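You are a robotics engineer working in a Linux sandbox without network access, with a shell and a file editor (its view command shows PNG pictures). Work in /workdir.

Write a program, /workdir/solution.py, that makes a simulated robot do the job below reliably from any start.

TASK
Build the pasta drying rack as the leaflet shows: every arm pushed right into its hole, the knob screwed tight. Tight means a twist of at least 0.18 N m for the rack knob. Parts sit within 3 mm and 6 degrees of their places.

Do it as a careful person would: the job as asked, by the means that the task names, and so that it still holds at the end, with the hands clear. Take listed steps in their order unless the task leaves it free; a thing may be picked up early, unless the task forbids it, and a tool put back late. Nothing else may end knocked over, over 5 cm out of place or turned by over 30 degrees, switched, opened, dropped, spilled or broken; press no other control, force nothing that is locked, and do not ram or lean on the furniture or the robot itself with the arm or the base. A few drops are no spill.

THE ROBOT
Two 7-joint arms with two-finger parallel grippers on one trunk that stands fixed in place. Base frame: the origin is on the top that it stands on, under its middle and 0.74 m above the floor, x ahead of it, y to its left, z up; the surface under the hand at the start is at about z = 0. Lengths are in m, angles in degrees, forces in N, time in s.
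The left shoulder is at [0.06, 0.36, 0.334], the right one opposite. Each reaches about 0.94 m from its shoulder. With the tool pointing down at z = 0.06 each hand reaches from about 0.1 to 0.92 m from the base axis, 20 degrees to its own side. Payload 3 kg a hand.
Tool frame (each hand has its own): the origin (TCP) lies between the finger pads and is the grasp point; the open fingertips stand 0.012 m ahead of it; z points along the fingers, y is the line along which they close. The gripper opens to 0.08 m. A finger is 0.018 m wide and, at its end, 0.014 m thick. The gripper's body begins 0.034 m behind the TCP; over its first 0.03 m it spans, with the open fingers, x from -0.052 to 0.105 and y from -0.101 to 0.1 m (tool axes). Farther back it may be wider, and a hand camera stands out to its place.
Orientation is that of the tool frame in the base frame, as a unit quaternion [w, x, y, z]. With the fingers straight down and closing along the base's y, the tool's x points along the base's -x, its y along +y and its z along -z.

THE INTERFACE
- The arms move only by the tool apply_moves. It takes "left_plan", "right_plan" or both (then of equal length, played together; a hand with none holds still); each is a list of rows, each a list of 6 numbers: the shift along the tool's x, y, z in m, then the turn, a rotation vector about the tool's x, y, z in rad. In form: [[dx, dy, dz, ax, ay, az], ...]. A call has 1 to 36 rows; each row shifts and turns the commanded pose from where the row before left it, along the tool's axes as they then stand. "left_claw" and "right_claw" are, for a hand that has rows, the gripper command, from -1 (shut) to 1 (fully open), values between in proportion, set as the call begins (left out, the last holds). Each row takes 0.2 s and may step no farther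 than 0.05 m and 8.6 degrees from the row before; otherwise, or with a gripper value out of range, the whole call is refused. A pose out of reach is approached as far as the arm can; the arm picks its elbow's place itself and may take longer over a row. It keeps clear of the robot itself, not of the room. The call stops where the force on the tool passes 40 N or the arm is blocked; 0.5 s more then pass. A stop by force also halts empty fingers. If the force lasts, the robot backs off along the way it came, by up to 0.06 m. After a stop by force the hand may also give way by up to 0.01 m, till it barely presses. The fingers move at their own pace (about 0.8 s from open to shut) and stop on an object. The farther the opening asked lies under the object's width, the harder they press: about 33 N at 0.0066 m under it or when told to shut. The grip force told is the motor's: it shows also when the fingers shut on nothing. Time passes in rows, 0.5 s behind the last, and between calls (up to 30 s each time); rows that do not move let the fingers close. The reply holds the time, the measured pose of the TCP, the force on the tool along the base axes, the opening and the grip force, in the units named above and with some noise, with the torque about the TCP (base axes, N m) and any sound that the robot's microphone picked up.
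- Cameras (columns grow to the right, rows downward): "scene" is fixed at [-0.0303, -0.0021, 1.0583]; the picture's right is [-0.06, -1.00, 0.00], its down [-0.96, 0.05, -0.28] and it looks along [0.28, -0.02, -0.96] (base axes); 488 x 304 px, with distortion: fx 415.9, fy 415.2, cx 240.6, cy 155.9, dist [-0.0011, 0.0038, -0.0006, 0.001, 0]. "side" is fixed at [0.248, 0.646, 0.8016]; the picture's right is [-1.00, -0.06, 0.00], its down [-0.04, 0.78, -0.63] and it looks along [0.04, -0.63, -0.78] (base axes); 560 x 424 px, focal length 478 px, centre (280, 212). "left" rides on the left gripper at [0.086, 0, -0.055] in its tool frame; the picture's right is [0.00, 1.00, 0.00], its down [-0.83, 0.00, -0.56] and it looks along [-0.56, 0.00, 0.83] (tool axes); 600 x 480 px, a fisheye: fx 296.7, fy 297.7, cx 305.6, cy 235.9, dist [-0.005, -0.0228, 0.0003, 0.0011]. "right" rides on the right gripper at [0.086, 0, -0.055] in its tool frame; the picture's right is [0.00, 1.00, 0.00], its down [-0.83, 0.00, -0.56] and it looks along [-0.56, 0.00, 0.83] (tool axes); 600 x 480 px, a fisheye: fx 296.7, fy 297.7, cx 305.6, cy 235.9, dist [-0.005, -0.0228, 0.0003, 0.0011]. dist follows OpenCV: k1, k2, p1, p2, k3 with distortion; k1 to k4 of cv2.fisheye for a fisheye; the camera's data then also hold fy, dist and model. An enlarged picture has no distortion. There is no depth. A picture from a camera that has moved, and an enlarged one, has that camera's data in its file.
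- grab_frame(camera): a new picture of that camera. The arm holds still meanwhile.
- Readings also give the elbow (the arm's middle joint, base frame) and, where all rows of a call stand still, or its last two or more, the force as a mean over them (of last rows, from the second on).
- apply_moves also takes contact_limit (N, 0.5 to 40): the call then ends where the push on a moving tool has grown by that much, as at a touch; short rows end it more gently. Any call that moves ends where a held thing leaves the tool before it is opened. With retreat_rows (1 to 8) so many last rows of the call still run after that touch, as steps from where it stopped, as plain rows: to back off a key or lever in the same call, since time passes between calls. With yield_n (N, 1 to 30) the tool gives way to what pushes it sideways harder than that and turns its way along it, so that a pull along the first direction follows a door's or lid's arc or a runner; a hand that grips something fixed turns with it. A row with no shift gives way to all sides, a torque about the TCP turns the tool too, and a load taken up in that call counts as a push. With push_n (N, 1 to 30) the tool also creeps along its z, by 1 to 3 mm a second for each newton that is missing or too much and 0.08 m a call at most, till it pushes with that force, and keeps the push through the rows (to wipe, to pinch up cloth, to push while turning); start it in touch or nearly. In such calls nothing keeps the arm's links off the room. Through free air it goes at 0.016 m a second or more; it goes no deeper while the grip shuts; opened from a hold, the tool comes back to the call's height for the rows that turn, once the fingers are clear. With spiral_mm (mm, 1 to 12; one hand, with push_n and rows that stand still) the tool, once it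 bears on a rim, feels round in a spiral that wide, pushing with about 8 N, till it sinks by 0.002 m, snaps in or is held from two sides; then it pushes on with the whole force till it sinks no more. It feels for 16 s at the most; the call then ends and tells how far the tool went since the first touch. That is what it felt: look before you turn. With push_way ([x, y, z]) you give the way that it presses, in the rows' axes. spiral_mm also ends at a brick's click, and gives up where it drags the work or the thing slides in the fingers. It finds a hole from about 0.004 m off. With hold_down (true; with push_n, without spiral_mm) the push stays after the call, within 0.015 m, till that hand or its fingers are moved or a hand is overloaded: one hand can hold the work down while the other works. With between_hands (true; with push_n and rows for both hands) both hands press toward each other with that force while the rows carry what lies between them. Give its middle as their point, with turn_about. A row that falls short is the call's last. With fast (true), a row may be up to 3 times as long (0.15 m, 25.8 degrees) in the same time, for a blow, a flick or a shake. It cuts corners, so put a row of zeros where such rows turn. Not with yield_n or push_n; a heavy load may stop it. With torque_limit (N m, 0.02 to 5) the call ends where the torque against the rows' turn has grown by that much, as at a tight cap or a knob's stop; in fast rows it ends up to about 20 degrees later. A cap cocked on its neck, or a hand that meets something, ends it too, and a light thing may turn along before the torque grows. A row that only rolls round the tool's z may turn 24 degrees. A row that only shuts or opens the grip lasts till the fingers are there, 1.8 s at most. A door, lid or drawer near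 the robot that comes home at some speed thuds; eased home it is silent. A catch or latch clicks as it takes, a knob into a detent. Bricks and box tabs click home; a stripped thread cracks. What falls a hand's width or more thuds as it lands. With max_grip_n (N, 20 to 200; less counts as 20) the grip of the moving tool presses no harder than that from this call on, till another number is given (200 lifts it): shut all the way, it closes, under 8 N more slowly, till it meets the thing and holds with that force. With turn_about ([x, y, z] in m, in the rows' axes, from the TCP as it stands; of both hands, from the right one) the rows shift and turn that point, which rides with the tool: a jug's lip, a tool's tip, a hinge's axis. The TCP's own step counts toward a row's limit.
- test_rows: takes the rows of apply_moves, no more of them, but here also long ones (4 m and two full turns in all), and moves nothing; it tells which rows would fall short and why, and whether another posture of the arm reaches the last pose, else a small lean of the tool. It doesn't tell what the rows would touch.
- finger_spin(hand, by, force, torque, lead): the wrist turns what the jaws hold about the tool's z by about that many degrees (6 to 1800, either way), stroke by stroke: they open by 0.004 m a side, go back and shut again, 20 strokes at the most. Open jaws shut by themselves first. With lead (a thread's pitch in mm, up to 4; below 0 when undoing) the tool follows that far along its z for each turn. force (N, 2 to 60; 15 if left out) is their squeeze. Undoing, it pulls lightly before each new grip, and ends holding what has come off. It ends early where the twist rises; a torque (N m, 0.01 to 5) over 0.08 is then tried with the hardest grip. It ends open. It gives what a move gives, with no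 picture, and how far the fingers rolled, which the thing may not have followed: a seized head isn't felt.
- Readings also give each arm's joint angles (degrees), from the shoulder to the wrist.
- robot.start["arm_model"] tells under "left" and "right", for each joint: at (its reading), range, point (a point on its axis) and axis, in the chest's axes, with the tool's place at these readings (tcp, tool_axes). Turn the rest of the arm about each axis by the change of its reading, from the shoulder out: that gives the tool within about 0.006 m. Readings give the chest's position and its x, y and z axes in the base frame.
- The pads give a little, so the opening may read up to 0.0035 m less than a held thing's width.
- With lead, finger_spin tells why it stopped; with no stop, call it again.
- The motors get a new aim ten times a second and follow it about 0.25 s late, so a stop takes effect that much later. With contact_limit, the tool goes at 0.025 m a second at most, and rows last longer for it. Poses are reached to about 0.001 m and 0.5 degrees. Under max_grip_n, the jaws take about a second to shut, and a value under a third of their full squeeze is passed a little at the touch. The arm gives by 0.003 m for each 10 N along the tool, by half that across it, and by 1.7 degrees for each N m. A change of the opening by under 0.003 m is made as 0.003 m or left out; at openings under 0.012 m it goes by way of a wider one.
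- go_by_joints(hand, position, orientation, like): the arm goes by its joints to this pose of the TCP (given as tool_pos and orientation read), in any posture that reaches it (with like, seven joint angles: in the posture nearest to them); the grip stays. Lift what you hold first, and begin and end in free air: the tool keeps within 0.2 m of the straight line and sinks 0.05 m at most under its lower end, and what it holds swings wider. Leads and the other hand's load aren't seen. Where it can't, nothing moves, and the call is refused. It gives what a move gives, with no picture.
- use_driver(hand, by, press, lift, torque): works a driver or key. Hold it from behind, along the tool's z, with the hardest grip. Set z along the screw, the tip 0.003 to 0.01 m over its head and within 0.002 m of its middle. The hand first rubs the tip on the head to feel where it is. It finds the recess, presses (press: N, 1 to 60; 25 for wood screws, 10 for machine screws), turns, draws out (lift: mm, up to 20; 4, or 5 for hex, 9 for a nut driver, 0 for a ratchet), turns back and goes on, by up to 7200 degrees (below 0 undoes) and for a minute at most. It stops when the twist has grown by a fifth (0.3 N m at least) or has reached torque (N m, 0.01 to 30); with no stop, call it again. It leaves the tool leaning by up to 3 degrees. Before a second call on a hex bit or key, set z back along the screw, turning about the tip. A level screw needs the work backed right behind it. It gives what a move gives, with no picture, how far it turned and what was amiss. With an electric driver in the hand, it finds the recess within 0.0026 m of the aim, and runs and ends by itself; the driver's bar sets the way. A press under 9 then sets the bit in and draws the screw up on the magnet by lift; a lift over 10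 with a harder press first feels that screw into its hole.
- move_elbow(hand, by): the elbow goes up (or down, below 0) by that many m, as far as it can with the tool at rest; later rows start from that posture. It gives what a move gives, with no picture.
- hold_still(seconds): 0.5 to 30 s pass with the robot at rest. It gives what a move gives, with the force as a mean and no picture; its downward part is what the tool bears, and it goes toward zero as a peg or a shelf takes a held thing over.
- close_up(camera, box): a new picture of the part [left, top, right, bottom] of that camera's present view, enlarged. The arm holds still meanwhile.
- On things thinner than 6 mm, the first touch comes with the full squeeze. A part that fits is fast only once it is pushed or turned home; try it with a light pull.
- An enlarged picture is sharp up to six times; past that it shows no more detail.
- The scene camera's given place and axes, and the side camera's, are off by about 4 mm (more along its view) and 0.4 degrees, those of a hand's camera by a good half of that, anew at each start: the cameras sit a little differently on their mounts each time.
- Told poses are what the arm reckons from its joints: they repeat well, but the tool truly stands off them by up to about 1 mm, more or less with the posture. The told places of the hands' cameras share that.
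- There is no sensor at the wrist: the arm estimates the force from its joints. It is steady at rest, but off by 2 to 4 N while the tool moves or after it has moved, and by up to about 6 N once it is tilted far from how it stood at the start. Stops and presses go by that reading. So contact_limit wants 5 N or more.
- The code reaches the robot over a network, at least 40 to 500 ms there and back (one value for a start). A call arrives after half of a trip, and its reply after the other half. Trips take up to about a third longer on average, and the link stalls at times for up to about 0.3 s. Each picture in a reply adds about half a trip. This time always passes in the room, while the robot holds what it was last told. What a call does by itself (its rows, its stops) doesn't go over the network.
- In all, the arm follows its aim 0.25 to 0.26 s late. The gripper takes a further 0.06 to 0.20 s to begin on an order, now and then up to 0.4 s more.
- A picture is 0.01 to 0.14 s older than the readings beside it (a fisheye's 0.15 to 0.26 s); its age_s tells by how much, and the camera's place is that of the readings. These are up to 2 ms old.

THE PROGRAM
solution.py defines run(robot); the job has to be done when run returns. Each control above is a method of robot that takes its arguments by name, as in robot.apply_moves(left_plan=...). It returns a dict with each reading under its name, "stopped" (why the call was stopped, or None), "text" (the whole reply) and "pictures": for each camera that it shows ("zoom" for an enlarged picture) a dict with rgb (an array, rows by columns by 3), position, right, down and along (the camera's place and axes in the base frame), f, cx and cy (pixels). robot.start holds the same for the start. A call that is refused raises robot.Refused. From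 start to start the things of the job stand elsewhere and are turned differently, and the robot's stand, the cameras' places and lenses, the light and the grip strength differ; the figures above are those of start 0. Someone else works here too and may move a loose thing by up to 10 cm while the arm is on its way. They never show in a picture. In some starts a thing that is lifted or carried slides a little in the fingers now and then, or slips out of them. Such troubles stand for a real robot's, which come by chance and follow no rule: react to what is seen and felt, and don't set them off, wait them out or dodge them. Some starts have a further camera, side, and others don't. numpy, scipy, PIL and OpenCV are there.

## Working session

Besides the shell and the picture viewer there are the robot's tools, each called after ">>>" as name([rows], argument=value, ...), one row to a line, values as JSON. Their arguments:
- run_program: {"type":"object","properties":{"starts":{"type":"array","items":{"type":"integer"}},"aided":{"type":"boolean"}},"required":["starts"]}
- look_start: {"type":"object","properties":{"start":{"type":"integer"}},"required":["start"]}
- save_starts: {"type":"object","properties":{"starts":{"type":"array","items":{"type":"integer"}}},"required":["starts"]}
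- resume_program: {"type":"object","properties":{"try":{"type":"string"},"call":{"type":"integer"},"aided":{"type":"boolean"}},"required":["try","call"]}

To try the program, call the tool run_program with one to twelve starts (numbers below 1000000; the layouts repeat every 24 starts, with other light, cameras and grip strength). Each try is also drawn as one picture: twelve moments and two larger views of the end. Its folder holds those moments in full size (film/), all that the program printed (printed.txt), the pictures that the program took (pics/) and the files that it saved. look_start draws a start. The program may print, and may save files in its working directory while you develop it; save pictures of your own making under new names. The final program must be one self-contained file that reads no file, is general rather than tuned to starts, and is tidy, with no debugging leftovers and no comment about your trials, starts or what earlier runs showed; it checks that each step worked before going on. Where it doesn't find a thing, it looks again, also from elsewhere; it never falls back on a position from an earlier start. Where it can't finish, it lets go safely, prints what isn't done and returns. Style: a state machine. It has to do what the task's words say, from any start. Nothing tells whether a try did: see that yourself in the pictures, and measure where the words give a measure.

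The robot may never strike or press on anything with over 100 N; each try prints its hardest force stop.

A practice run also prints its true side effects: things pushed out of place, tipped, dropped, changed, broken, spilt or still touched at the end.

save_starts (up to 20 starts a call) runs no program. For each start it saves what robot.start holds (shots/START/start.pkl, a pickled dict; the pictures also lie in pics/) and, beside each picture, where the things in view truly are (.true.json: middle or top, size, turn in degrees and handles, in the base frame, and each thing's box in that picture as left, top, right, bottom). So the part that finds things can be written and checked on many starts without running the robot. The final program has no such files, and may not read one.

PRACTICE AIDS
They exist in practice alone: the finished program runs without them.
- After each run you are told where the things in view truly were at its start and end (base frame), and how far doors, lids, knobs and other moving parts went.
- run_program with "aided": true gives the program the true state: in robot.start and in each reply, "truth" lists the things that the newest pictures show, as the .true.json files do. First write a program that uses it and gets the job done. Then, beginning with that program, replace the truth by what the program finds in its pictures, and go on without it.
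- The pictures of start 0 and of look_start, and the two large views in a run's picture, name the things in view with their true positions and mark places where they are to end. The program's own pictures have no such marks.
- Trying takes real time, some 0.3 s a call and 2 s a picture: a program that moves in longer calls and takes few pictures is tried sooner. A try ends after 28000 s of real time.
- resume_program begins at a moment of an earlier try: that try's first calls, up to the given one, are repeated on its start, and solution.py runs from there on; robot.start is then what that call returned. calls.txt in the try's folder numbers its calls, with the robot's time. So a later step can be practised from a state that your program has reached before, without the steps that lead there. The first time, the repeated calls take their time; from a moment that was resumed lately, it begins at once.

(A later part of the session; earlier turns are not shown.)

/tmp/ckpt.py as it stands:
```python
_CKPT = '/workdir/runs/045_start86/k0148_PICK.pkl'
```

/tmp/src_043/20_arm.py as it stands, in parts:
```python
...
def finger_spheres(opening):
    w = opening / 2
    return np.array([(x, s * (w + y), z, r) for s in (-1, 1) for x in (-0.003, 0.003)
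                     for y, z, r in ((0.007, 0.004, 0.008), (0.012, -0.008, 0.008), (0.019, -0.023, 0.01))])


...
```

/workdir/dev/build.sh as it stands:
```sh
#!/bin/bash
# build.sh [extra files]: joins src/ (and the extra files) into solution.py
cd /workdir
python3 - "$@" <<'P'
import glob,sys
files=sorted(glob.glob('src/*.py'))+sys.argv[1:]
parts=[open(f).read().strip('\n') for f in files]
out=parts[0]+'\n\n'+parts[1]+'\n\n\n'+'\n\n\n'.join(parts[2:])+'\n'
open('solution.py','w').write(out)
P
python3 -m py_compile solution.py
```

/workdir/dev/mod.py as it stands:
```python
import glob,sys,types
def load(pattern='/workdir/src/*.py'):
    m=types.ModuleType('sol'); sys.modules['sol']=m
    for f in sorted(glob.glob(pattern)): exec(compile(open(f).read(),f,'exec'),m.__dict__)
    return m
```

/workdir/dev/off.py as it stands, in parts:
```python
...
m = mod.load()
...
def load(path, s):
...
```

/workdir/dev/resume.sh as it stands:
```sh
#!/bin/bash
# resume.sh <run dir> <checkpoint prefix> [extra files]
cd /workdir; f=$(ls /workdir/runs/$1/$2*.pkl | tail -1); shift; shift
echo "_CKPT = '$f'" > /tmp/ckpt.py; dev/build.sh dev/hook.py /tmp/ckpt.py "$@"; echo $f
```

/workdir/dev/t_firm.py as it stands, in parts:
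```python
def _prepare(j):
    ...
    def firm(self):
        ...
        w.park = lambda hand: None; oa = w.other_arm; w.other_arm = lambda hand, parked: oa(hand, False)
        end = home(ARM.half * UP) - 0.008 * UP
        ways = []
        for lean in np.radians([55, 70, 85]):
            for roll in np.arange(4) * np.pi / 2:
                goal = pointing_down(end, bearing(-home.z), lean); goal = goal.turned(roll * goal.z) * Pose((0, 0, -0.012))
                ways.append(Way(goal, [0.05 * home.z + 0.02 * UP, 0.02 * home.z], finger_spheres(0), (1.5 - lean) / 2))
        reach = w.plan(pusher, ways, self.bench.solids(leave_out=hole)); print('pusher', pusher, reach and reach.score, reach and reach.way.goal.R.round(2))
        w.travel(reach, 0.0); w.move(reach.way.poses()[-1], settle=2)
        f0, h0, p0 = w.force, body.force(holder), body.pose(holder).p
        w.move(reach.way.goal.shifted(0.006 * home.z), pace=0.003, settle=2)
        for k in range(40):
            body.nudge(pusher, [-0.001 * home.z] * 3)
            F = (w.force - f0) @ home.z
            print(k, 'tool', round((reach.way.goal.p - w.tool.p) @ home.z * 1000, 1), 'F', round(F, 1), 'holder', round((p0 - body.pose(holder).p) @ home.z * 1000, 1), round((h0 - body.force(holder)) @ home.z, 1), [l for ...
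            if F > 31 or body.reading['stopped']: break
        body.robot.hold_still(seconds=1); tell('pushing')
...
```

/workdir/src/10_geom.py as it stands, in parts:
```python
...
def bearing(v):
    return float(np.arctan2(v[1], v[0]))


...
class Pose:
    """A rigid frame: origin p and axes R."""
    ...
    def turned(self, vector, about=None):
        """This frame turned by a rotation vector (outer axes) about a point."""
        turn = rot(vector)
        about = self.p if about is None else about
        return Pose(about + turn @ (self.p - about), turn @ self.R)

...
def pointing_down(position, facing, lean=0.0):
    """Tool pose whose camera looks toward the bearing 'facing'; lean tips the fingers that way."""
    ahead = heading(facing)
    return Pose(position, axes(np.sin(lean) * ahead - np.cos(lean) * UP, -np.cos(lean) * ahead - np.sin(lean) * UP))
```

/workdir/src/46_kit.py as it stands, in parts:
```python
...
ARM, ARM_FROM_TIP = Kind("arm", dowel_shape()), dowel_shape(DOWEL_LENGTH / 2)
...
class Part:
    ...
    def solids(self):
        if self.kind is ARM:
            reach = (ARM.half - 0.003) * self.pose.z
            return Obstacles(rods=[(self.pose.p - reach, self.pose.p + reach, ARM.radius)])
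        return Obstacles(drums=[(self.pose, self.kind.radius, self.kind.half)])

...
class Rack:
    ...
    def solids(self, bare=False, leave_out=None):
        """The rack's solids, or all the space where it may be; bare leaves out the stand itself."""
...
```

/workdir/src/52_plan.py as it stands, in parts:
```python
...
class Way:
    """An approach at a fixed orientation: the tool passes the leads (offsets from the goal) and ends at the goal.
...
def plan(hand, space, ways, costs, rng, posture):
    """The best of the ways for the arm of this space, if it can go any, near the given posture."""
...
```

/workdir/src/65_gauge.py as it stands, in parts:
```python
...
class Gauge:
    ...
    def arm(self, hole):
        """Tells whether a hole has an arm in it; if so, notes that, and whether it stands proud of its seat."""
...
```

```bash
cd /workdir && cat dev/off.py; tail -20 runs/047_start86/log.txt; tail -12 runs/047_start86/moves.txt | cut -c1-250; sed -n 61,134p src/30_space.py
```

```text
"""offline helpers: load a checkpoint without a robot"""
import mod, pickle, gzip, glob, numpy as np, types, truth
m = mod.load()
class Fake:
    class Refused(Exception): pass
def load(path, s):
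    class U(pickle.Unpickler):
        def persistent_load(self, t): return m.State[t[1]] if t[0] == 'state' else Fake() if t[0] == 'robot' else None if t[0] == 'none' else getattr(m, t[1])
        def find_class(self, module, name):
            return getattr(m, name) if hasattr(m, name) and not module.startswith(('numpy', 'collections', 'builtins')) else super().find_class(module, name)
    j = U(gzip.open(path, 'rb')).load()
    j.body.reading = dict(pickle.load(open(f'/workdir/shots/{s % 24}/start.pkl', 'rb')))
    st = j.body.reading; chest = m.Pose(st['chest position'], np.array(st['chest axes']).T)
    j.body.arms = {h: m.ArmModel(st['arm_model'][h], chest) for h in m.HANDS}
    for h in m.HANDS: j.body.reading[h + '_joint angles'] = np.degrees(m.PARKED)
    return j
def bench_of(s):
    for d in sorted(d for d in glob.glob('/workdir/runs/*_start*') if d.split('start')[1].isdigit() and int(d.split('start')[1]) % 24 == s % 24)[::-1]:
        f = glob.glob(d + '/k*_MOVE_STAND.pkl')
        if f:
            j = load(sorted(f)[0], s); ps = []
            for f in sorted(glob.glob(d + '/pics/00[4-7]_left.png') + glob.glob(d + '/pics/00[4-7]_right.png'))[:2]:
                a = json.load(open(f[:-3] + 'json')); a['rgb'] = cv2.imread(f)[..., ::-1].copy(); ps.append(m.Picture(a))
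            j.bench.room = m.Room(ps); return j
def compare(j, s):
    T = truth.load(s % 24); out = []
    for p in j.bench.parts:
        t = min(T, key=lambda t: np.linalg.norm(np.array(t['centre']) - p.pose.p))
        d = (p.pose.p - t['centre']) * 1000
        ok = all(w in t['name'] for w in p.kind.name.split())
        tilt = np.degrees(p.tilt) if p.kind is not m.ARM else 0
        if not ok or np.abs(d).max() > 4 or (p.kind is not m.ARM and abs(tilt - t['tilt']) > 7): out.append(f"{p.kind.name} {p.pose.p.round(3)} vs {t['name']} d{d.round(1)} tilt {tilt:.0f}/{t['tilt']} q{p.quality:.2f}")
    return out
import json, cv2
def picture(run, n, j, hand=None):
    d = json.load(open(f'/workdir/runs/{run}/pics/{n:03d}_zoom.json')); d['rgb'] = cv2.imread(f'/workdir/runs/{run}/pics/{n:03d}_zoom.png')[..., ::-1].copy()
    return m.Picture(d, j.body.correction[hand] if hand else None)
    5  238.2 c153   arm (0, 2) True 
    7  241.7 c156   at left 0.62 [414.2, -205.2, 332.7] dq 1.0
    9  241.7 c158   fit stand q0.86 s0.79 p[387.8, -208.7, -0.5] d[-0.6, 0.4, -0.6] [0.0, -0.0, -0.0] yaw9.5 true ack stand [-0.2, 0.3, -141.5] yaw -80.0 tilt 0
   12  246.3 c160   feel left 0.1 F [0.2, -1.5, 0.7] off [0.5, -0.1, -0.1]
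   13  247.4 c161   shut 0.0099
   13  247.4 c161 RECOVER -> CHOOSE 
   28  247.4 c161 RECOVER -> CHOOSE 
   71  275.9 c164 SOUND heard: thud
   71  277.1 c164   at left 0.72 [303.4, -223.2, 360.3] dq 1.0
   72  277.1 c165   fit hub q0.12 s0.85 p[388.5, -206.8, 162.6] d[1.2, 1.8, 0.1] [0.3, -0.6, -0.3] yaw9.2 true  rack hub [79.5, 18.2, -1.4] yaw -21.0 tilt 2
   72  277.1 c165 RECOVER -> FIND_STAND 
   74  277.1 c167   fit spot_stand q0.60 s0.64 p[308.6, -225.2, -0.2] d[0.2, 1.0, -0.2] [0.0, -0.0, 0.0] yaw-0.0 true ack stand [-0.4, -0.2, -141.2] yaw -111.0 tilt 0
   74  277.1 c167 FIND_STAND -> CHOOSE 
   74  277.1 c167 RECOVER -> CHOOSE 
   74  277.1 c167 RECOVER -> CHOOSE 
   75  277.1 c167 RECOVER -> CHOOSE 
   75  277.1 c167 RECOVER -> CHOOSE 
   75  277.1 c167 RECOVER -> CHOOSE 
   75  277.1 c167 RECOVER -> FINISH 
   75  277.1 c167 FINISH -> END 
149 235.7 hold_ l 0 [271.7, -167.9, 296.6] [-0.001, -0.085, 0.996, 0.001] F [-0.5, -0.9, -0.1] M [0.18, -0.05, 0.13] w 0.0278 q [64.7, 5.6, 3.5, 116.9, -0.4, 57.7, 78.2] 
150 237.1 go_by l 0 [303.3, -223.7, 359.3] [-0.001, -0.085, 0.996, 0.002] F [-0.3, -1.2, -1.1] M [-0.1, -0.14, 0.03] w 0.0278 q [79.0, 14.3, -13.1, 96.1, 3.4, 70.3, 74.9] 
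151 238.2 apply l 3 [303.3, -222.8, 360.8] [0.003, -0.081, 0.997, -0.001] F [0.5, -0.6, 0.2] M [-0.08, 0.12, -0.02] w 0.08 q [79.0, 13.8, -13.0, 96.6, 3.0, 69.7, 74.7] 
155 240.5 go_by l 0 [413.0, -204.8, 332.6] [-0.173, -0.082, 0.981, -0.014] F [0.3, -1.5, -0.7] M [0.13, -0.14, 0.14] w 0.08 q [52.9, 27.4, 0.0, 79.7, 17.7, 82.9, 58.7] 
156 241.7 apply l 3 [414.2, -205.2, 332.7] [-0.173, -0.082, 0.981, -0.014] F [-0.5, -1.8, -0.3] M [0.19, -0.07, 0.04] w 0.0255 q [52.8, 27.6, 0.0, 79.4, 17.7, 83.0, 58.7] 
159 243.3 apply l 2 [399.9, -206.6, 294.4] [-0.173, -0.082, 0.981, -0.014] F [0.6, -2.3, -0.4] M [0.23, -0.1, 0.04] w 0.0255 q [53.6, 27.1, 0.6, 85.7, 18.0, 77.0, 58.2] 
160 246.3 apply l 12 [387.2, -208.9, 261.8] [-0.173, -0.082, 0.981, -0.014] F [0.2, -1.5, 0.7] M [0.12, -0.07, 0.02] w 0.0255 q [54.3, 27.6, 1.2, 89.9, 18.3, 72.3, 57.8] 
161 247.4 apply l 1 [387.1, -208.8, 261.9] [-0.173, -0.08, 0.982, -0.014] F [0.0, -1.2, 0.5] M [0.06, 0.01, 0.13] w 0.0099 q [54.3, 27.6, 1.2, 89.8, 18.3, 72.3, 57.6] 
162 274.7 go_by l 0 [291.5, -216.2, 322.8] [-0.201, 0.063, 0.977, 0.005] F [-1.0, -1.6, -14.5] M [0.53, 0.04, -0.03] w 0.0099 q [56.7, 20.9, 6.5, 91.1, 17.4, 81.3, 51.0] 
163 275.9 go_by l 0 [302.0, -222.9, 360.0] [-0.008, 0.176, 0.984, 0.003] F [-0.1, -0.3, -14.6] M [0.09, 0.41, 0.1] w 0.0093 q [61.7, 14.1, 6.3, 95.8, -1.0, 70.9, 47.8] 
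164 277.1 apply l 3 [303.4, -223.2, 360.3] [0.008, 0.18, 0.984, -0.002] F [0.0, -1.4, 0.1] M [0.18, -0.06, 0.04] w 0.0795 q [61.8, 13.3, 6.3, 97.1, -2.1, 68.9, 47.9] 
class Space:
    """Tells how freely one arm stands among the obstacles and the other arm, and finds joint paths through them."""

    LINK_MARGIN = 0.008

    def __init__(self, arm, obstacles, other, extra=np.zeros((0, 4))):
        self.arm, self.obstacles, self.other, self.extra = arm, obstacles, other, extra
        count = len(arm.link)
        link = np.concatenate([arm.link, np.full(len(arm.hand) + len(extra), 7)])
        self.moving = link > 1
        self.margin = np.where(np.arange(len(link)) < count, self.LINK_MARGIN, 0.0)
        self.pairs = np.nonzero(((link[:, None] >= 5) & (link[None] <= 2))
                                | ((link[:, None] == 7) & (link[None] <= 4)))

    def clearance(self, q):
        """Least gap of each posture to the obstacles and to the robot itself."""
        centres, radii = self.arm.spheres(q, self.extra)
        outer = self.obstacles.distance(centres[:, self.moving]) - (radii + self.margin)[self.moving]
        other = self.other.distance(centres[:, self.moving]) - radii[self.moving]
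        a, b = self.pairs
        own = np.linalg.norm(centres[:, a] - centres[:, b], axis=2) - radii[a] - radii[b]
        return np.minimum(outer.min(1), guarded(np.minimum(other.min(1), own.min(1))))

    def passable(self, a, b, gap):
        """Whether the straight joint move keeps the gap, or near its ends as much as they have."""
        count = int(np.abs(b - a) @ [0.6, 0.6, 0.5, 0.5, 0.3, 0.3, 0.12] / 0.012) + 2
        path = np.linspace(a, b, count)
        clear = self.clearance(path)
        travelled = 0.002 * np.arange(count)
        needed = np.minimum(gap, np.minimum(clear[0] + travelled, clear[-1] + travelled[::-1]) - 0.003)
        return bool((clear >= needed).all())

    def route(self, start, goal, rng, gap, rounds=60):
        """Postures to pass on the way to the goal (the last of them), or None."""
        if self.passable(start, goal, gap):
            return [goal]
        trees = ([[start]], [[goal]])
        for branches in trees:
            end = branches[0][0]
            here = self.arm.forward(end)
            for height in (0.06, 0.14, max(0.2, SAFE_HEIGHT - here.p[2])):
                raised, reached = self.arm.solve(here.shifted(height * UP), branches[-1][-1])
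                if not reached[0] or not self.passable(branches[-1][-1], raised[0], gap):
                    break
                branches.append(branches[-1] + [raised[0]])
        for k in range(rounds):
            branches, others = trees[k % 2], trees[1 - k % 2]
            for other in self._nearest(others, branches[-1][-1]):
                if self.passable(branches[-1][-1], other[-1], gap):
                    path = branches[-1] + other[::-1]
                    return self._shortened(path[::-1] if k % 2 else path, gap)
            self._branch_out(others, (start + goal) / 2 if k % 3 else self.arm.easy, rng, gap)
        return None

    @staticmethod
    def _nearest(branches, q):
        return sorted(branches, key=lambda path: np.linalg.norm(path[-1] - q))[:2] + branches[-1:]

    def _branch_out(self, branches, middle, rng, gap):
        """Adds a path that ends in a free posture near the middle, or else in a freer one beside an end."""
        for centre, spread in ((middle, rng.uniform(0.2, 0.8)), (rng.choice([path[-1] for path in branches]), 0.12)):
            samples = np.clip(centre + spread * rng.normal(size=(24, 7)), self.arm.low + 0.1, self.arm.high - 0.1)
            sample = samples[np.argmax(self.clearance(samples))]
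            for path in self._nearest(branches, sample):
                if self.clearance(sample)[0] > gap and self.passable(path[-1], sample, gap):
                    branches.append(path + [sample])
                    return

    def _shortened(self, path, gap):
        out, at = [], 0
        while at < len(path) - 1:
            at = next((k for k in range(len(path) - 1, at + 1, -1) if self.passable(path[at], path[k], gap)), at + 1)
            out.append(path[at])
        return out
```

```bash
cd /workdir && dev/build.sh && cat > /tmp/dbg.py <<'E'
from off import *
j = load('/workdir/runs/045_start86/k0148_PICK.pkl', 86)
w, rack, body = j.worker, j.bench.rack, j.body
body.reading['left_joint angles'] = [54.3, 27.6, 1.2, 89.8, 18.3, 72.3, 57.6]
hole = sorted(rack.filled)[0]; home = rack.arm(hole); print(hole, home.p, home.z)
UP = m.UP
end = home(m.ARM.half * UP) - 0.008 * UP
oa = w.other_arm
for parked in (True, False):
  w.other_arm = lambda hand, p: oa(hand, parked)
  for lean in np.radians([30, 45, 55, 70, 85]):
    for roll in np.arange(4) * np.pi / 2:
        goal = m.pointing_down(end, m.bearing(-home.z), lean); goal = goal.turned(roll * goal.z) * m.Pose((0, 0, -0.012))
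        way = m.Way(goal, [0.05 * home.z + 0.02 * UP, 0.02 * home.z], m.finger_spheres(0), 0)
        r = w.plan('right', [way], j.bench.solids(leave_out=hole))
        print(parked, round(np.degrees(lean)), round(np.degrees(roll)), r and round(r.score, 2))
E
./py /tmp/dbg.py
```

```text
(0, 2) [ 0.30347595 -0.22329225  0.16312682] [-0.98631085 -0.16489664  0.        ]
True 30 0 None
True 30 90 None
True 30 180 None
True 30 270 None
True 45 0 None
True 45 90 None
True 45 180 None
True 45 270 None
True 55 0 None
True 55 90 None
True 55 180 None
True 55 270 None
True 70 0 None
True 70 90 None
True 70 180 None
True 70 270 None
True 85 0 None
True 85 90 None
True 85 180 None
True 85 270 None
False 30 0 None
False 30 90 None
False 30 180 None
False 30 270 None
False 45 0 None
False 45 90 None
False 45 180 None
False 45 270 None
False 55 0 None
False 55 90 None
False 55 180 None
False 55 270 None
False 70 0 None
False 70 90 None
False 70 180 None
False 70 270 None
False 85 0 None
False 85 90 None
False 85 180 None
False 85 270 None
```

```bash
cd /workdir && sed -i 's/hole = sorted(rack.filled)\[0\]/hole = max(rack.filled, key=lambda h: abs(rack.arm(h).z[1]))/; /j.state = State.CHOOSE/d' dev/t_firm.py && sed -i "s/        w.travel(reach, 0.0); w.move/        if not reach: body.jaws(holder, 0.03); return State.END\n        w.travel(reach, 0.0); w.move/" dev/t_firm.py && dev/resume.sh 045_start86 k0176_CHOOSE dev/t_firm.py
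```

```text
/workdir/runs/045_start86/k0176_CHOOSE.pkl
```

>>> resume_program(try="045_start86", call=176, aided=true)

```text
start 86: the program ran to its end; ended at 358 s after 63 calls; force stops 0; side effects: none; picture: runs/048_start86/film.png
truly, at the start (base frame, m): pasta rack stand middle [0.246, -0.269, 0.141], turned -80.0 degrees; green rack hub middle [0.124, -0.077, 0.013], turned -40.0 degrees; rack arm middle [0.39, 0.14, 0.024], turned 0.0 degrees; rack arm middle [0.399, -0.427, 0.024], turned -2.0 degrees; rack arm middle [0.39, 0.1, 0.024], turned 0.0 degrees; rack arm middle [0.398, -0.467, 0.024], turned -2.0 degrees; rack spacer middle [0.276, -0.515, 0.019], turned 179.0 degrees; white rack hub middle [0.248, 0.13, 0.021], turned -60.0 degrees; rack arm middle [0.39, 0.06, 0.024], turned 0.0 degrees; rack arm middle [0.396, -0.507, 0.024], turned -2.0 degrees; rack arm middle [0.39, 0.02, 0.024], turned 0.0 degrees; rack arm middle [0.395, -0.547, 0.024], turned -2.0 degrees; rack spacer middle [0.228, -0.516, 0.019], turned 26.0 degrees; red rack hub middle [0.113, 0.105, 0.013], turned -137.0 degrees; rack arm middle [0.39, -0.02, 0.024], turned 0.0 degrees; rack arm middle [0.393, -0.587, 0.024], turned -2.0 degrees
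truly, at the end (base frame, m): pasta rack stand middle [0.385, -0.203, 0.141], turned -81.0 degrees; green rack hub middle [0.385, -0.204, 0.164], turned 9.0 degrees; rack arm middle [0.39, 0.14, 0.024], turned 0.0 degrees; rack arm middle [0.399, -0.427, 0.024], turned -2.0 degrees; rack arm middle [0.39, 0.1, 0.024], turned 0.0 degrees; rack arm middle [0.398, -0.467, 0.024], turned -2.0 degrees; rack spacer middle [0.276, -0.515, 0.019], turned 179.0 degrees; white rack hub middle [0.248, 0.13, 0.021], turned -60.0 degrees; rack arm middle [0.39, 0.06, 0.024], turned 0.0 degrees; rack arm middle [0.396, -0.507, 0.024], turned -2.0 degrees; rack arm middle [0.39, 0.02, 0.024], turned 0.0 degrees; rack arm middle [0.395, -0.547, 0.024], turned -2.0 degrees; rack spacer middle [0.228, -0.516, 0.019], turned 26.0 degrees; red rack hub middle [0.113, 0.105, 0.013], turned -137.0 degrees; rack arm middle [0.401, -0.289, 0.159], turned 101.0 degrees; rack arm middle [0.393, -0.587, 0.024], turned -2.0 degrees
before pasta rack stand [0.388, -0.209, 0.141] 0 [0.0, 0.281]
before green rack hub [0.388, -0.209, 0.164] 2 [0.149, 0.178]
before rack arm [0.402, -0.294, 0.158] 4 [0.146, 0.17]
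holder left 0.5505271788892556 [ 0.05639797 -0.33733818 -0.93969262]
pusher right 0.9002390850882911 [[-0.01  0.99 -0.16]
 [ 0.09  0.16  0.98]
 [ 1.    0.   -0.09]]
0 tool -5.1 F 0.1 holder 0.0 0.4 [] None
1 tool -3.8 F -0.1 holder 0.0 0.2 [] None
2 tool -2.8 F -0.4 holder 0.0 0.5 [] None
3 tool -2.0 F 0.1 holder 0.0 0.3 [] None
4 tool -1.6 F 0.6 holder 0.0 0.3 [] None
5 tool -1.3 F 2.7 holder 0.0 0.6 [] None
6 tool -1.2 F 4.8 holder 0.0 0.4 [] None
7 tool -0.8 F 6.2 holder 0.0 0.6 [] None
8 tool -0.6 F 9.0 holder 0.1 1.0 [] None
9 tool -0.3 F 10.7 holder 0.4 2.3 [] None
10 tool -0.1 F 12.0 holder 0.5 2.5 [] None
11 tool 0.4 F 13.3 holder 0.9 4.4 [] None
12 tool 0.5 F 14.0 holder 0.9 4.6 [] None
13 tool 1.1 F 16.1 holder 1.7 5.8 [] None
14 tool 1.2 F 16.7 holder 1.8 7.1 [] None
15 tool 1.7 F 17.8 holder 2.0 7.9 [] None
16 tool 2.0 F 18.5 holder 2.2 8.9 [] None
17 tool 2.6 F 19.4 holder 2.5 11.5 [] None
18 tool 3.0 F 21.2 holder 2.8 11.2 [] None
19 tool 3.1 F 21.5 holder 2.9 11.8 [] None
20 tool 3.7 F 23.4 holder 3.7 14.5 [] None
21 tool 3.9 F 24.4 holder 3.8 14.7 [] None
22 tool 4.6 F 25.7 holder 4.6 16.9 [] None
23 tool 4.7 F 26.7 holder 4.7 17.7 [] None
24 tool 6.3 F 26.9 holder 5.7 19.9 [] None
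25 tool 6.3 F 26.9 holder 5.8 19.7 [] None
26 tool 6.6 F 29.9 holder 6.0 20.9 [] None
27 tool 6.7 F 30.8 holder 6.1 21.7 [] None
28 tool 6.7 F 31.9 holder 6.5 21.8 [] None
pushing pasta rack stand [0.387, -0.202, 0.141] 0 [0.0, 0.281]
pushing green rack hub [0.387, -0.201, 0.163] 1 [0.15, 0.177]
pushing rack arm [0.401, -0.287, 0.159] 4 [0.148, 0.17]
after pasta rack stand [0.386, -0.205, 0.142] 1 [0.0, 0.284]
after green rack hub [0.386, -0.206, 0.165] 3 [0.15, 0.18]
after rack arm [0.4, -0.291, 0.158] 5 [0.146, 0.171]
end pasta rack stand [0.385, -0.203, 0.141] 0 [0.0, 0.281]
end green rack hub [0.385, -0.204, 0.164] 2 [0.149, 0.178]
end rack arm [0.401, -0.289, 0.159] 4 [0.148, 0.17]
```

```bash
cd /workdir && dev/build.sh && ./py dev/lint.py; awk 'length > 120 {print FILENAME": "FNR": "length}' src/*.py | wc -l; awk 'length > 128 {print FILENAME": "FNR": "length}' src/*.py; grep -n "#" solution.py | grep -v "# ------" | cut -c1-170; grep -n "print\|open(\|imwrite" solution.py
```

```text
unused local w in finger_spheres 149
unused local upper in _cover_links 171
unused local a2 in _cover_links 171
unused local a4 in _cover_links 171
unused local side in square 532
unused local height in square 532
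unused local face in square 532
unused local start in __init__ 543
unused local b in spacer_shape 620
unused local reach in search 679
unused local blur in rate 730
unused local doubt in square_bearing 749
unused local margin in extent 821
unused local height in leaning 1024
unused local tilt in leaning 1024
unused local chest in __init__ 1102
unused local part in round_grasps 1288
unused local shortfalls in round_grasps 1288
unused local grips in arm_grasps 1312
unused local shallower in arm_grasps 1312
unused local leans in arm_grips 1319
unused local height in carryings 1329
unused local rack in stand_views 1413
unused local shifts in stand_views 1413
unused local inward in arm_views 1419
unused local kind in loose 1447
unused local snags in plan 1523
unused local swing in close_look 1732
unused local level in stand_bearing 1787
unused local spared in fitting 1998
unused local least in look_over 2125
unused local number in inspect 2326
unknown attrs ['Refused', 'apply_moves', 'close_up', 'finger_spin', 'go_by_joints', 'grab_frame', 'start']
long lines [1906, 1925]
34
src/48_find.py: 33: 129
src/52_plan.py: 148: 130
src/70_choose.py: 64: 133
src/70_choose.py: 83: 131
src/70_choose.py: 159: 129
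13:# Sizes of the kit's parts, in m.
22:SAFE_HEIGHT = 0.36  # of the tool, over all that stands on the table
23:LEAST_GAP = 0.004  # between the robot and what it passes
24:UPRIGHT = 0.6  # the greatest tilt, in rad, of a part that still stands on its foot
25:TOPPLE = 0.4  # the greatest angle, in rad, through which a part may be left to settle when it is put down
26:MOST_PLAY = 0.003  # by which an arm may stand out of its seat
27:KNOB_TORQUE = 0.27  # N m: tight with a margin
28:PATIENCE = 8  # setbacks at one step before the job is given up
161:        self.low[5] = 0.05  # the wrist never bends the other way
315:# The robot's camera pole: its foot, its clamp, the pole and its head.
803:        self.handy = handy  # whether it is known to lie where it can be taken when its turn comes
844:        self.bearing = 0.0  # of the post's sides, as last seen
845:        self.proud = {}  # by hole, the pose to which an arm has yet to be pushed
928:    feet = level_grid((0.35, -0.5), (0.7, 0.5), 0.012, 0.0).reshape(-1, 3)  # x, y and turn
1029:# How the parts usually lie: kind, resting poses, doubt along the part's own axes, and guesses to try in a picture.
1037:# How they may lie after a fall.
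1506:        self.held = None  # the part in that hand, with its pose in the tool frame
1507:        self.exits = []  # the poses that lead from a tight place back to free air
1508:        self.reach, self.snags = None, []  # the last reach, and those that ended in a setback
1738:        # From below a part shows only some of the edges that it shows from above, so that view has to fit far better.
2022:# Where a hole is tried for, upward and sideways from where it is seen.
2054:        self.setbacks, self.choices = Counter(), Counter()  # by the number of parts that the rack then lacked
2055:        self.pushes = Counter()  # by hole
2056:        self.fallen = Counter()  # the kinds of part that may lie anyhow, and how often they have been missed
2380:        print(f"Not done: {'; '.join(faults)} ({self.trouble})." if faults else "The rack is built.")
```

```bash
cd /workdir && cat src/70_choose.py; sed -n 1,67p src/46_kit.py
```

```text
# ---------------------------------------------------------------- choosing what to do

LEANS = np.radians([0, -20, 20, -35, -50, -60])


class Errand:
    """A part to take by this reach, the state that puts it away, and the hole that it is for, if any."""

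    def __init__(self, part, reach, then, score, hole=None):
        self.part, self.reach, self.then, self.score, self.hole = part, reach, then, score, hole


def worth(option):
    return option.score if option else -2.0


def easiest(planner):
    """The score of the hand that has it easier, or of the first that has it easy."""
    left = worth(planner(HANDS[0]))
    return left if left > 0.3 else max(left, worth(planner(HANDS[1])))


def scattered(spots, merit, spacing, count):
    """The best of the spots that lie so far apart."""
    chosen = []
    for spot in spots[np.argsort(-merit)]:
        if len(chosen) < count and all(np.linalg.norm(spot - other) > spacing for other in chosen):
            chosen.append(spot)
    return chosen


class Chooser:
    """Works out which hand does what, and what has to be moved first so that every step can be reached."""

    def __init__(self, worker):
        self.worker, self.bench = worker, worker.bench

    def insertion(self, hand, hole, grips=ARM_GRIPS, rack=None):
        rack = rack or self.bench.rack
        return self.worker.plan(hand, insertions(rack, hole, grips), self.bench.solids(rack, hole[0]))

    def threading(self, hand, grip, rack=None):
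        rack = rack or self.bench.rack
        return self.worker.plan(hand, threadings(rack, grip), self.bench.solids(rack, bare=True))

    def hardest_hole(self, pose, holes, floor=-np.inf):
        """How easy the hardest of the holes would be to fill with the stand at this pose; below the floor, any will do."""
        score, shoulders = np.inf, [self.worker.body.arms[hand].shoulder for hand in HANDS]
        outward = {hole: Rack(pose).arm(hole).p for hole in holes}
        for hole in sorted(outward, key=lambda hole: np.linalg.norm(outward[hole] - shoulders, axis=1).min()):
            rack = Rack(pose, hole[0] + 1, set(Rack(pose).holes(hole[0] + 1)) - {hole})
            score = min(score, easiest(lambda hand: self.insertion(hand, hole, rack=rack)))
            if score < floor:
                break
        return score

    def better_site(self):
        """A pose near by for the stand, if there is too little room round it where it is, or a part is trapped under it."""
        bench, here, holes = self.bench, self.bench.rack.pose, set(self.bench.rack.holes()) - self.bench.rack.filled
        score, site = self.hardest_hole(here, holes), None
        fixed = sum((arm.foot for arm in self.worker.body.arms.values()), bench.room.solids)
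        spots = bench.free_spots(BASE_RADIUS + 0.006, bench.rack.solids())
        paths, span = np.linspace(here.p, spots, 8)[1:], RACK_RADIUS if bench.rack.filled else BASE_RADIUS
        clear = np.minimum(bench.clutter().distance(paths + BASE_HEIGHT * UP) - BASE_RADIUS, fixed.distance(paths + 0.2 * UP) - span)
        away = np.linalg.norm(spots - here.p, axis=1)
        spots = spots[(clear.min(0) > 0.002) & (away > 0.02) & (away < 0.35)]
        for part in bench.parts:
            if np.linalg.norm(part.pose.p - here.p) < RACK_RADIUS + 0.04 and not self.shifting(part):
                score, spots = -1.5, spots[np.linalg.norm(spots - part.pose.p, axis=1) > RACK_RADIUS + 0.05]
        merit = 3 * np.minimum(fixed.distance(spots + 0.3 * UP), 0.26) - np.linalg.norm(spots - here.p, axis=1)
        for spot in scattered(spots, merit, 0.03, 12):
            if score > 0:
                break
            there = self.hardest_hole(Pose(spot, here.R), holes, score + 0.15)
            if there > score + 0.15:
                score, site = there, Pose(spot, here.R)
        return site

    def stacking(self, part, rack):
        """The errand that puts a part on the post of this rack."""
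        errands = []
        for hand in HANDS:
            take = self.worker.plan(hand, round_grasps(part, LEANS[:1 if part.kind is KNOB else 3]), self.bench.solids(rack, part))
            put = take and self.threading(hand, take.way.grip, rack)
            if put:
                then = State.SCREW if part.kind is KNOB else State.THREAD
                errands.append(Errand(part, take, then, take.score + min(put.score - 0.5, 0)))
        return best(errands)

    def next_errand(self):
        """The next step of the leaflet, or a part that has to be moved first."""
        rack = self.bench.rack
        if errand := self.clearing():
            return errand
        if rack.open_holes():
            return self.arming()
        part = self.bench.loose(STACK[rack.height])[0]
        return (part.tilt <= UPRIGHT and self.stacking(part, rack)) or self.shifting(part)

    def clearing(self):
        """The errand that moves a part that has fallen over or could hardly be taken when its turn comes, if there is one."""
        rack = self.bench.rack
        for level in range(rack.height, len(STACK)):
            kind = STACK[level]
            part = self.bench.loose(kind)[STACK[rack.height:level].count(kind)]
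            later = -np.inf if part.tilt > UPRIGHT else 1 if part.handy else worth(self.stacking(part, rack.before(level)))
            if later < 0.25 and (now := self.shifting(part)) and now.score > later + 0.3:
                return now
            part.handy = later > -1
        return None

    def shifting(self, part):
        """The errand that takes a part, by whatever grip will do, to where it can be taken properly."""
        if part.kind is ARM:
            ways = arm_grasps(part, AWKWARD_ARM_GRIPS)
        else:
            ways = fallen_grasps(part) if part.tilt > UPRIGHT else round_grasps(part, LEANS, (0, 0.008))
        take = self.worker.plan_either(ways, self.bench.solids(leave_out=part))
        return take and Errand(part, take, State.SET_DOWN, take.score)

    def setting_down(self, hand, held):
        """The reach that puts a held part on a bare spot where it is easily taken, even beside the finished rack."""
        bench, rack, kind = self.bench, self.bench.rack.before(len(STACK) - 1), held.kind
        spots = bench.free_spots(max(kind.radius, kind.half) + 0.014)
        solids = sum((arm.foot for arm in self.worker.body.arms.values()), bench.solids(rack))
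        span = np.linalg.norm(spots - flat(self.worker.body.arms[hand].shoulder), axis=1)
        merit = 3 * np.minimum(solids.distance(spots + 0.17 * UP), 0.14) - np.abs(span - 0.45) / 3
        reach = None
        for spot in spots[np.argsort(-merit)[:40:5]]:
            reach = best([reach, self.worker.plan(hand, settings(held, spot), bench.solids(rack))])
            if worth(reach) > 0.2:
                break
        return reach

    def taking(self, hand, part, grips=ARM_GRIPS, rack=None):
        return self.worker.plan(hand, arm_grasps(part, grips), self.bench.solids(rack, part))

    def access(self, part, rack):
        """How easily a loose arm could be taken beside this rack."""
        return easiest(lambda hand: self.taking(hand, part, rack=rack))

    def arming(self):
        """The errand that gets an arm toward an open hole; those that the rack would come to overhang go first."""
        rack, arms = self.bench.rack, self.bench.loose(ARM)
        puts = {(hand, hole): self.insertion(hand, hole) for hand in HANDS for hole in rack.open_holes()}
        if not any(puts.values()):
            return None
        for part in arms:
            part.handy = part.handy or self.access(part, rack.before(len(STACK) - 1)) > 0.1
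        urgent = [part for part in arms if not part.handy]
        for parts, spared in ((urgent, urgent), (arms, [])):
            if errand := self.fitting(parts, puts, spared) or next(filter(None, map(self.shifting, parts)), None):
                return errand
        return None

    def fitting(self, parts, puts, spared):
        """The errand that puts one of these arms, rather an early one, into a hole that leaves the spared ones in reach."""
        rack, found = self.bench.rack, None
        blocks = {hole: {part for part in spared if self.access(part, Rack(rack.pose, rack.height, rack.filled | {hole})) < -0.3}
                  for hole in rack.open_holes()}
        for rank, part in enumerate(parts):
            holes = [hole for hole in blocks if blocks[hole] <= {part}]
            for hand in HANDS if holes else ():
                hole = max(holes, key=lambda hole: min(worth(puts[hand, hole]), 0.4) - worth(puts[other_hand(hand), hole]) / 3)
                put = puts[hand, hole]
                take = put and self.taking(hand, part, [(put.way.grip, 0)])
                if put and worth(take) < 0.2:
                    take = self.taking(hand, part)
                    put = take and self.insertion(hand, hole, [(take.way.grip, 0)])
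                if take and put:
                    score = min(take.score, put.score) + (take.score + put.score) / 4 - 0.1 * rank
                    found = best([found, Errand(part, take, State.INSERT, score, hole)])
            if worth(found) > 0.35 - 0.1 * rank:
                break
        return found
# ---------------------------------------------------------------- the kit


class Kind:
    """A kind of part: its shape, the height along its axis where it is best gripped, and its side holes' twist."""

    def __init__(self, name, shape, grip_height=0.0, twist=None):
        self.name, self.shape, self.grip_height, self.twist = name, shape, grip_height, twist
        self.rough = shape if twist is None else PLAIN_HUB
        self.radius, self.half = shape.radius, shape.top
        self.opening = min(2 * self.radius + 0.016, 0.08)


PLAIN_HUB = hub_shape()
GREEN, WHITE, RED = HUBS = [Kind(f"{colour} hub", hub_shape(twist), 0.009, twist) for colour, twist in
                            (("green", 0.0), ("white", np.radians(30)), ("red", np.radians(60)))]
SPACER = Kind("spacer", spacer_shape(), 0.011)
KNOB = Kind("knob", knob_shape(), 0.008)
ARM, ARM_FROM_TIP = Kind("arm", dowel_shape()), dowel_shape(DOWEL_LENGTH / 2)
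STAND, ROUND_STAND = stand_shape(), stand_shape(post=False)
POST = Kind("stand", Shape([[(0, 0.2), (POST_SIDE / 2, 0.2), (POST_SIDE / 2, POST_TOP), (0, POST_TOP)]]), 0.262)
STACK = [GREEN, SPACER, WHITE, SPACER, RED, KNOB]
SEATED = HUB_RADIUS - HOLE_DEPTH + DOWEL_LENGTH / 2
RACK_RADIUS = SEATED + DOWEL_LENGTH / 2


class Part:
    """A part and where it is; its z is its axis."""

    def __init__(self, kind, pose, quality=1.0, handy=False):
        self.kind, self.pose, self.quality = kind, pose, quality
        self.handy = handy  # whether it is known to lie where it can be taken when its turn comes

    def solids(self):
        if self.kind is ARM:
            reach = (ARM.half - 0.003) * self.pose.z
            return Obstacles(rods=[(self.pose.p - reach, self.pose.p + reach, ARM.radius)])
        return Obstacles(drums=[(self.pose, self.kind.radius, self.kind.half)])

    def spheres(self):
        """Spheres (x, y, z, radius) that cover the part."""
        kind = self.kind
        if kind is ARM:
            points, radius = np.linspace(-1, 1, 13)[:, None] * (kind.half - 0.004) * UP, 0.0075
        else:
            radius = min(kind.half, 0.011)
            points = np.vstack([ring(kind.radius - radius, z, 6)[0] for z in {radius - kind.half, kind.half - radius}])
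        return np.column_stack([self.pose(points), np.full(len(points), radius)])

    def extent(self, margin=0.0):
        """Points that span the part."""
        spheres = self.spheres()
        return np.vstack([ball(sphere[:3], sphere[3] + margin) for sphere in spheres])

    def overlaps(self, other):
        """Whether the two are at one place as seen from above; arms may lie across each other."""
        if self.kind is other.kind is ARM and abs(self.pose.z @ other.pose.z) < 0.98:
            return False
        spheres = self.spheres()
        points = spheres[:, :3] + (other.pose.p[2] - self.pose.p[2]) * UP
        return bool((other.solids().distance(points) < spheres[:, 3] - 0.004).any())

    @property
    def tilt(self):
        return between(self.pose.z, UP)
```

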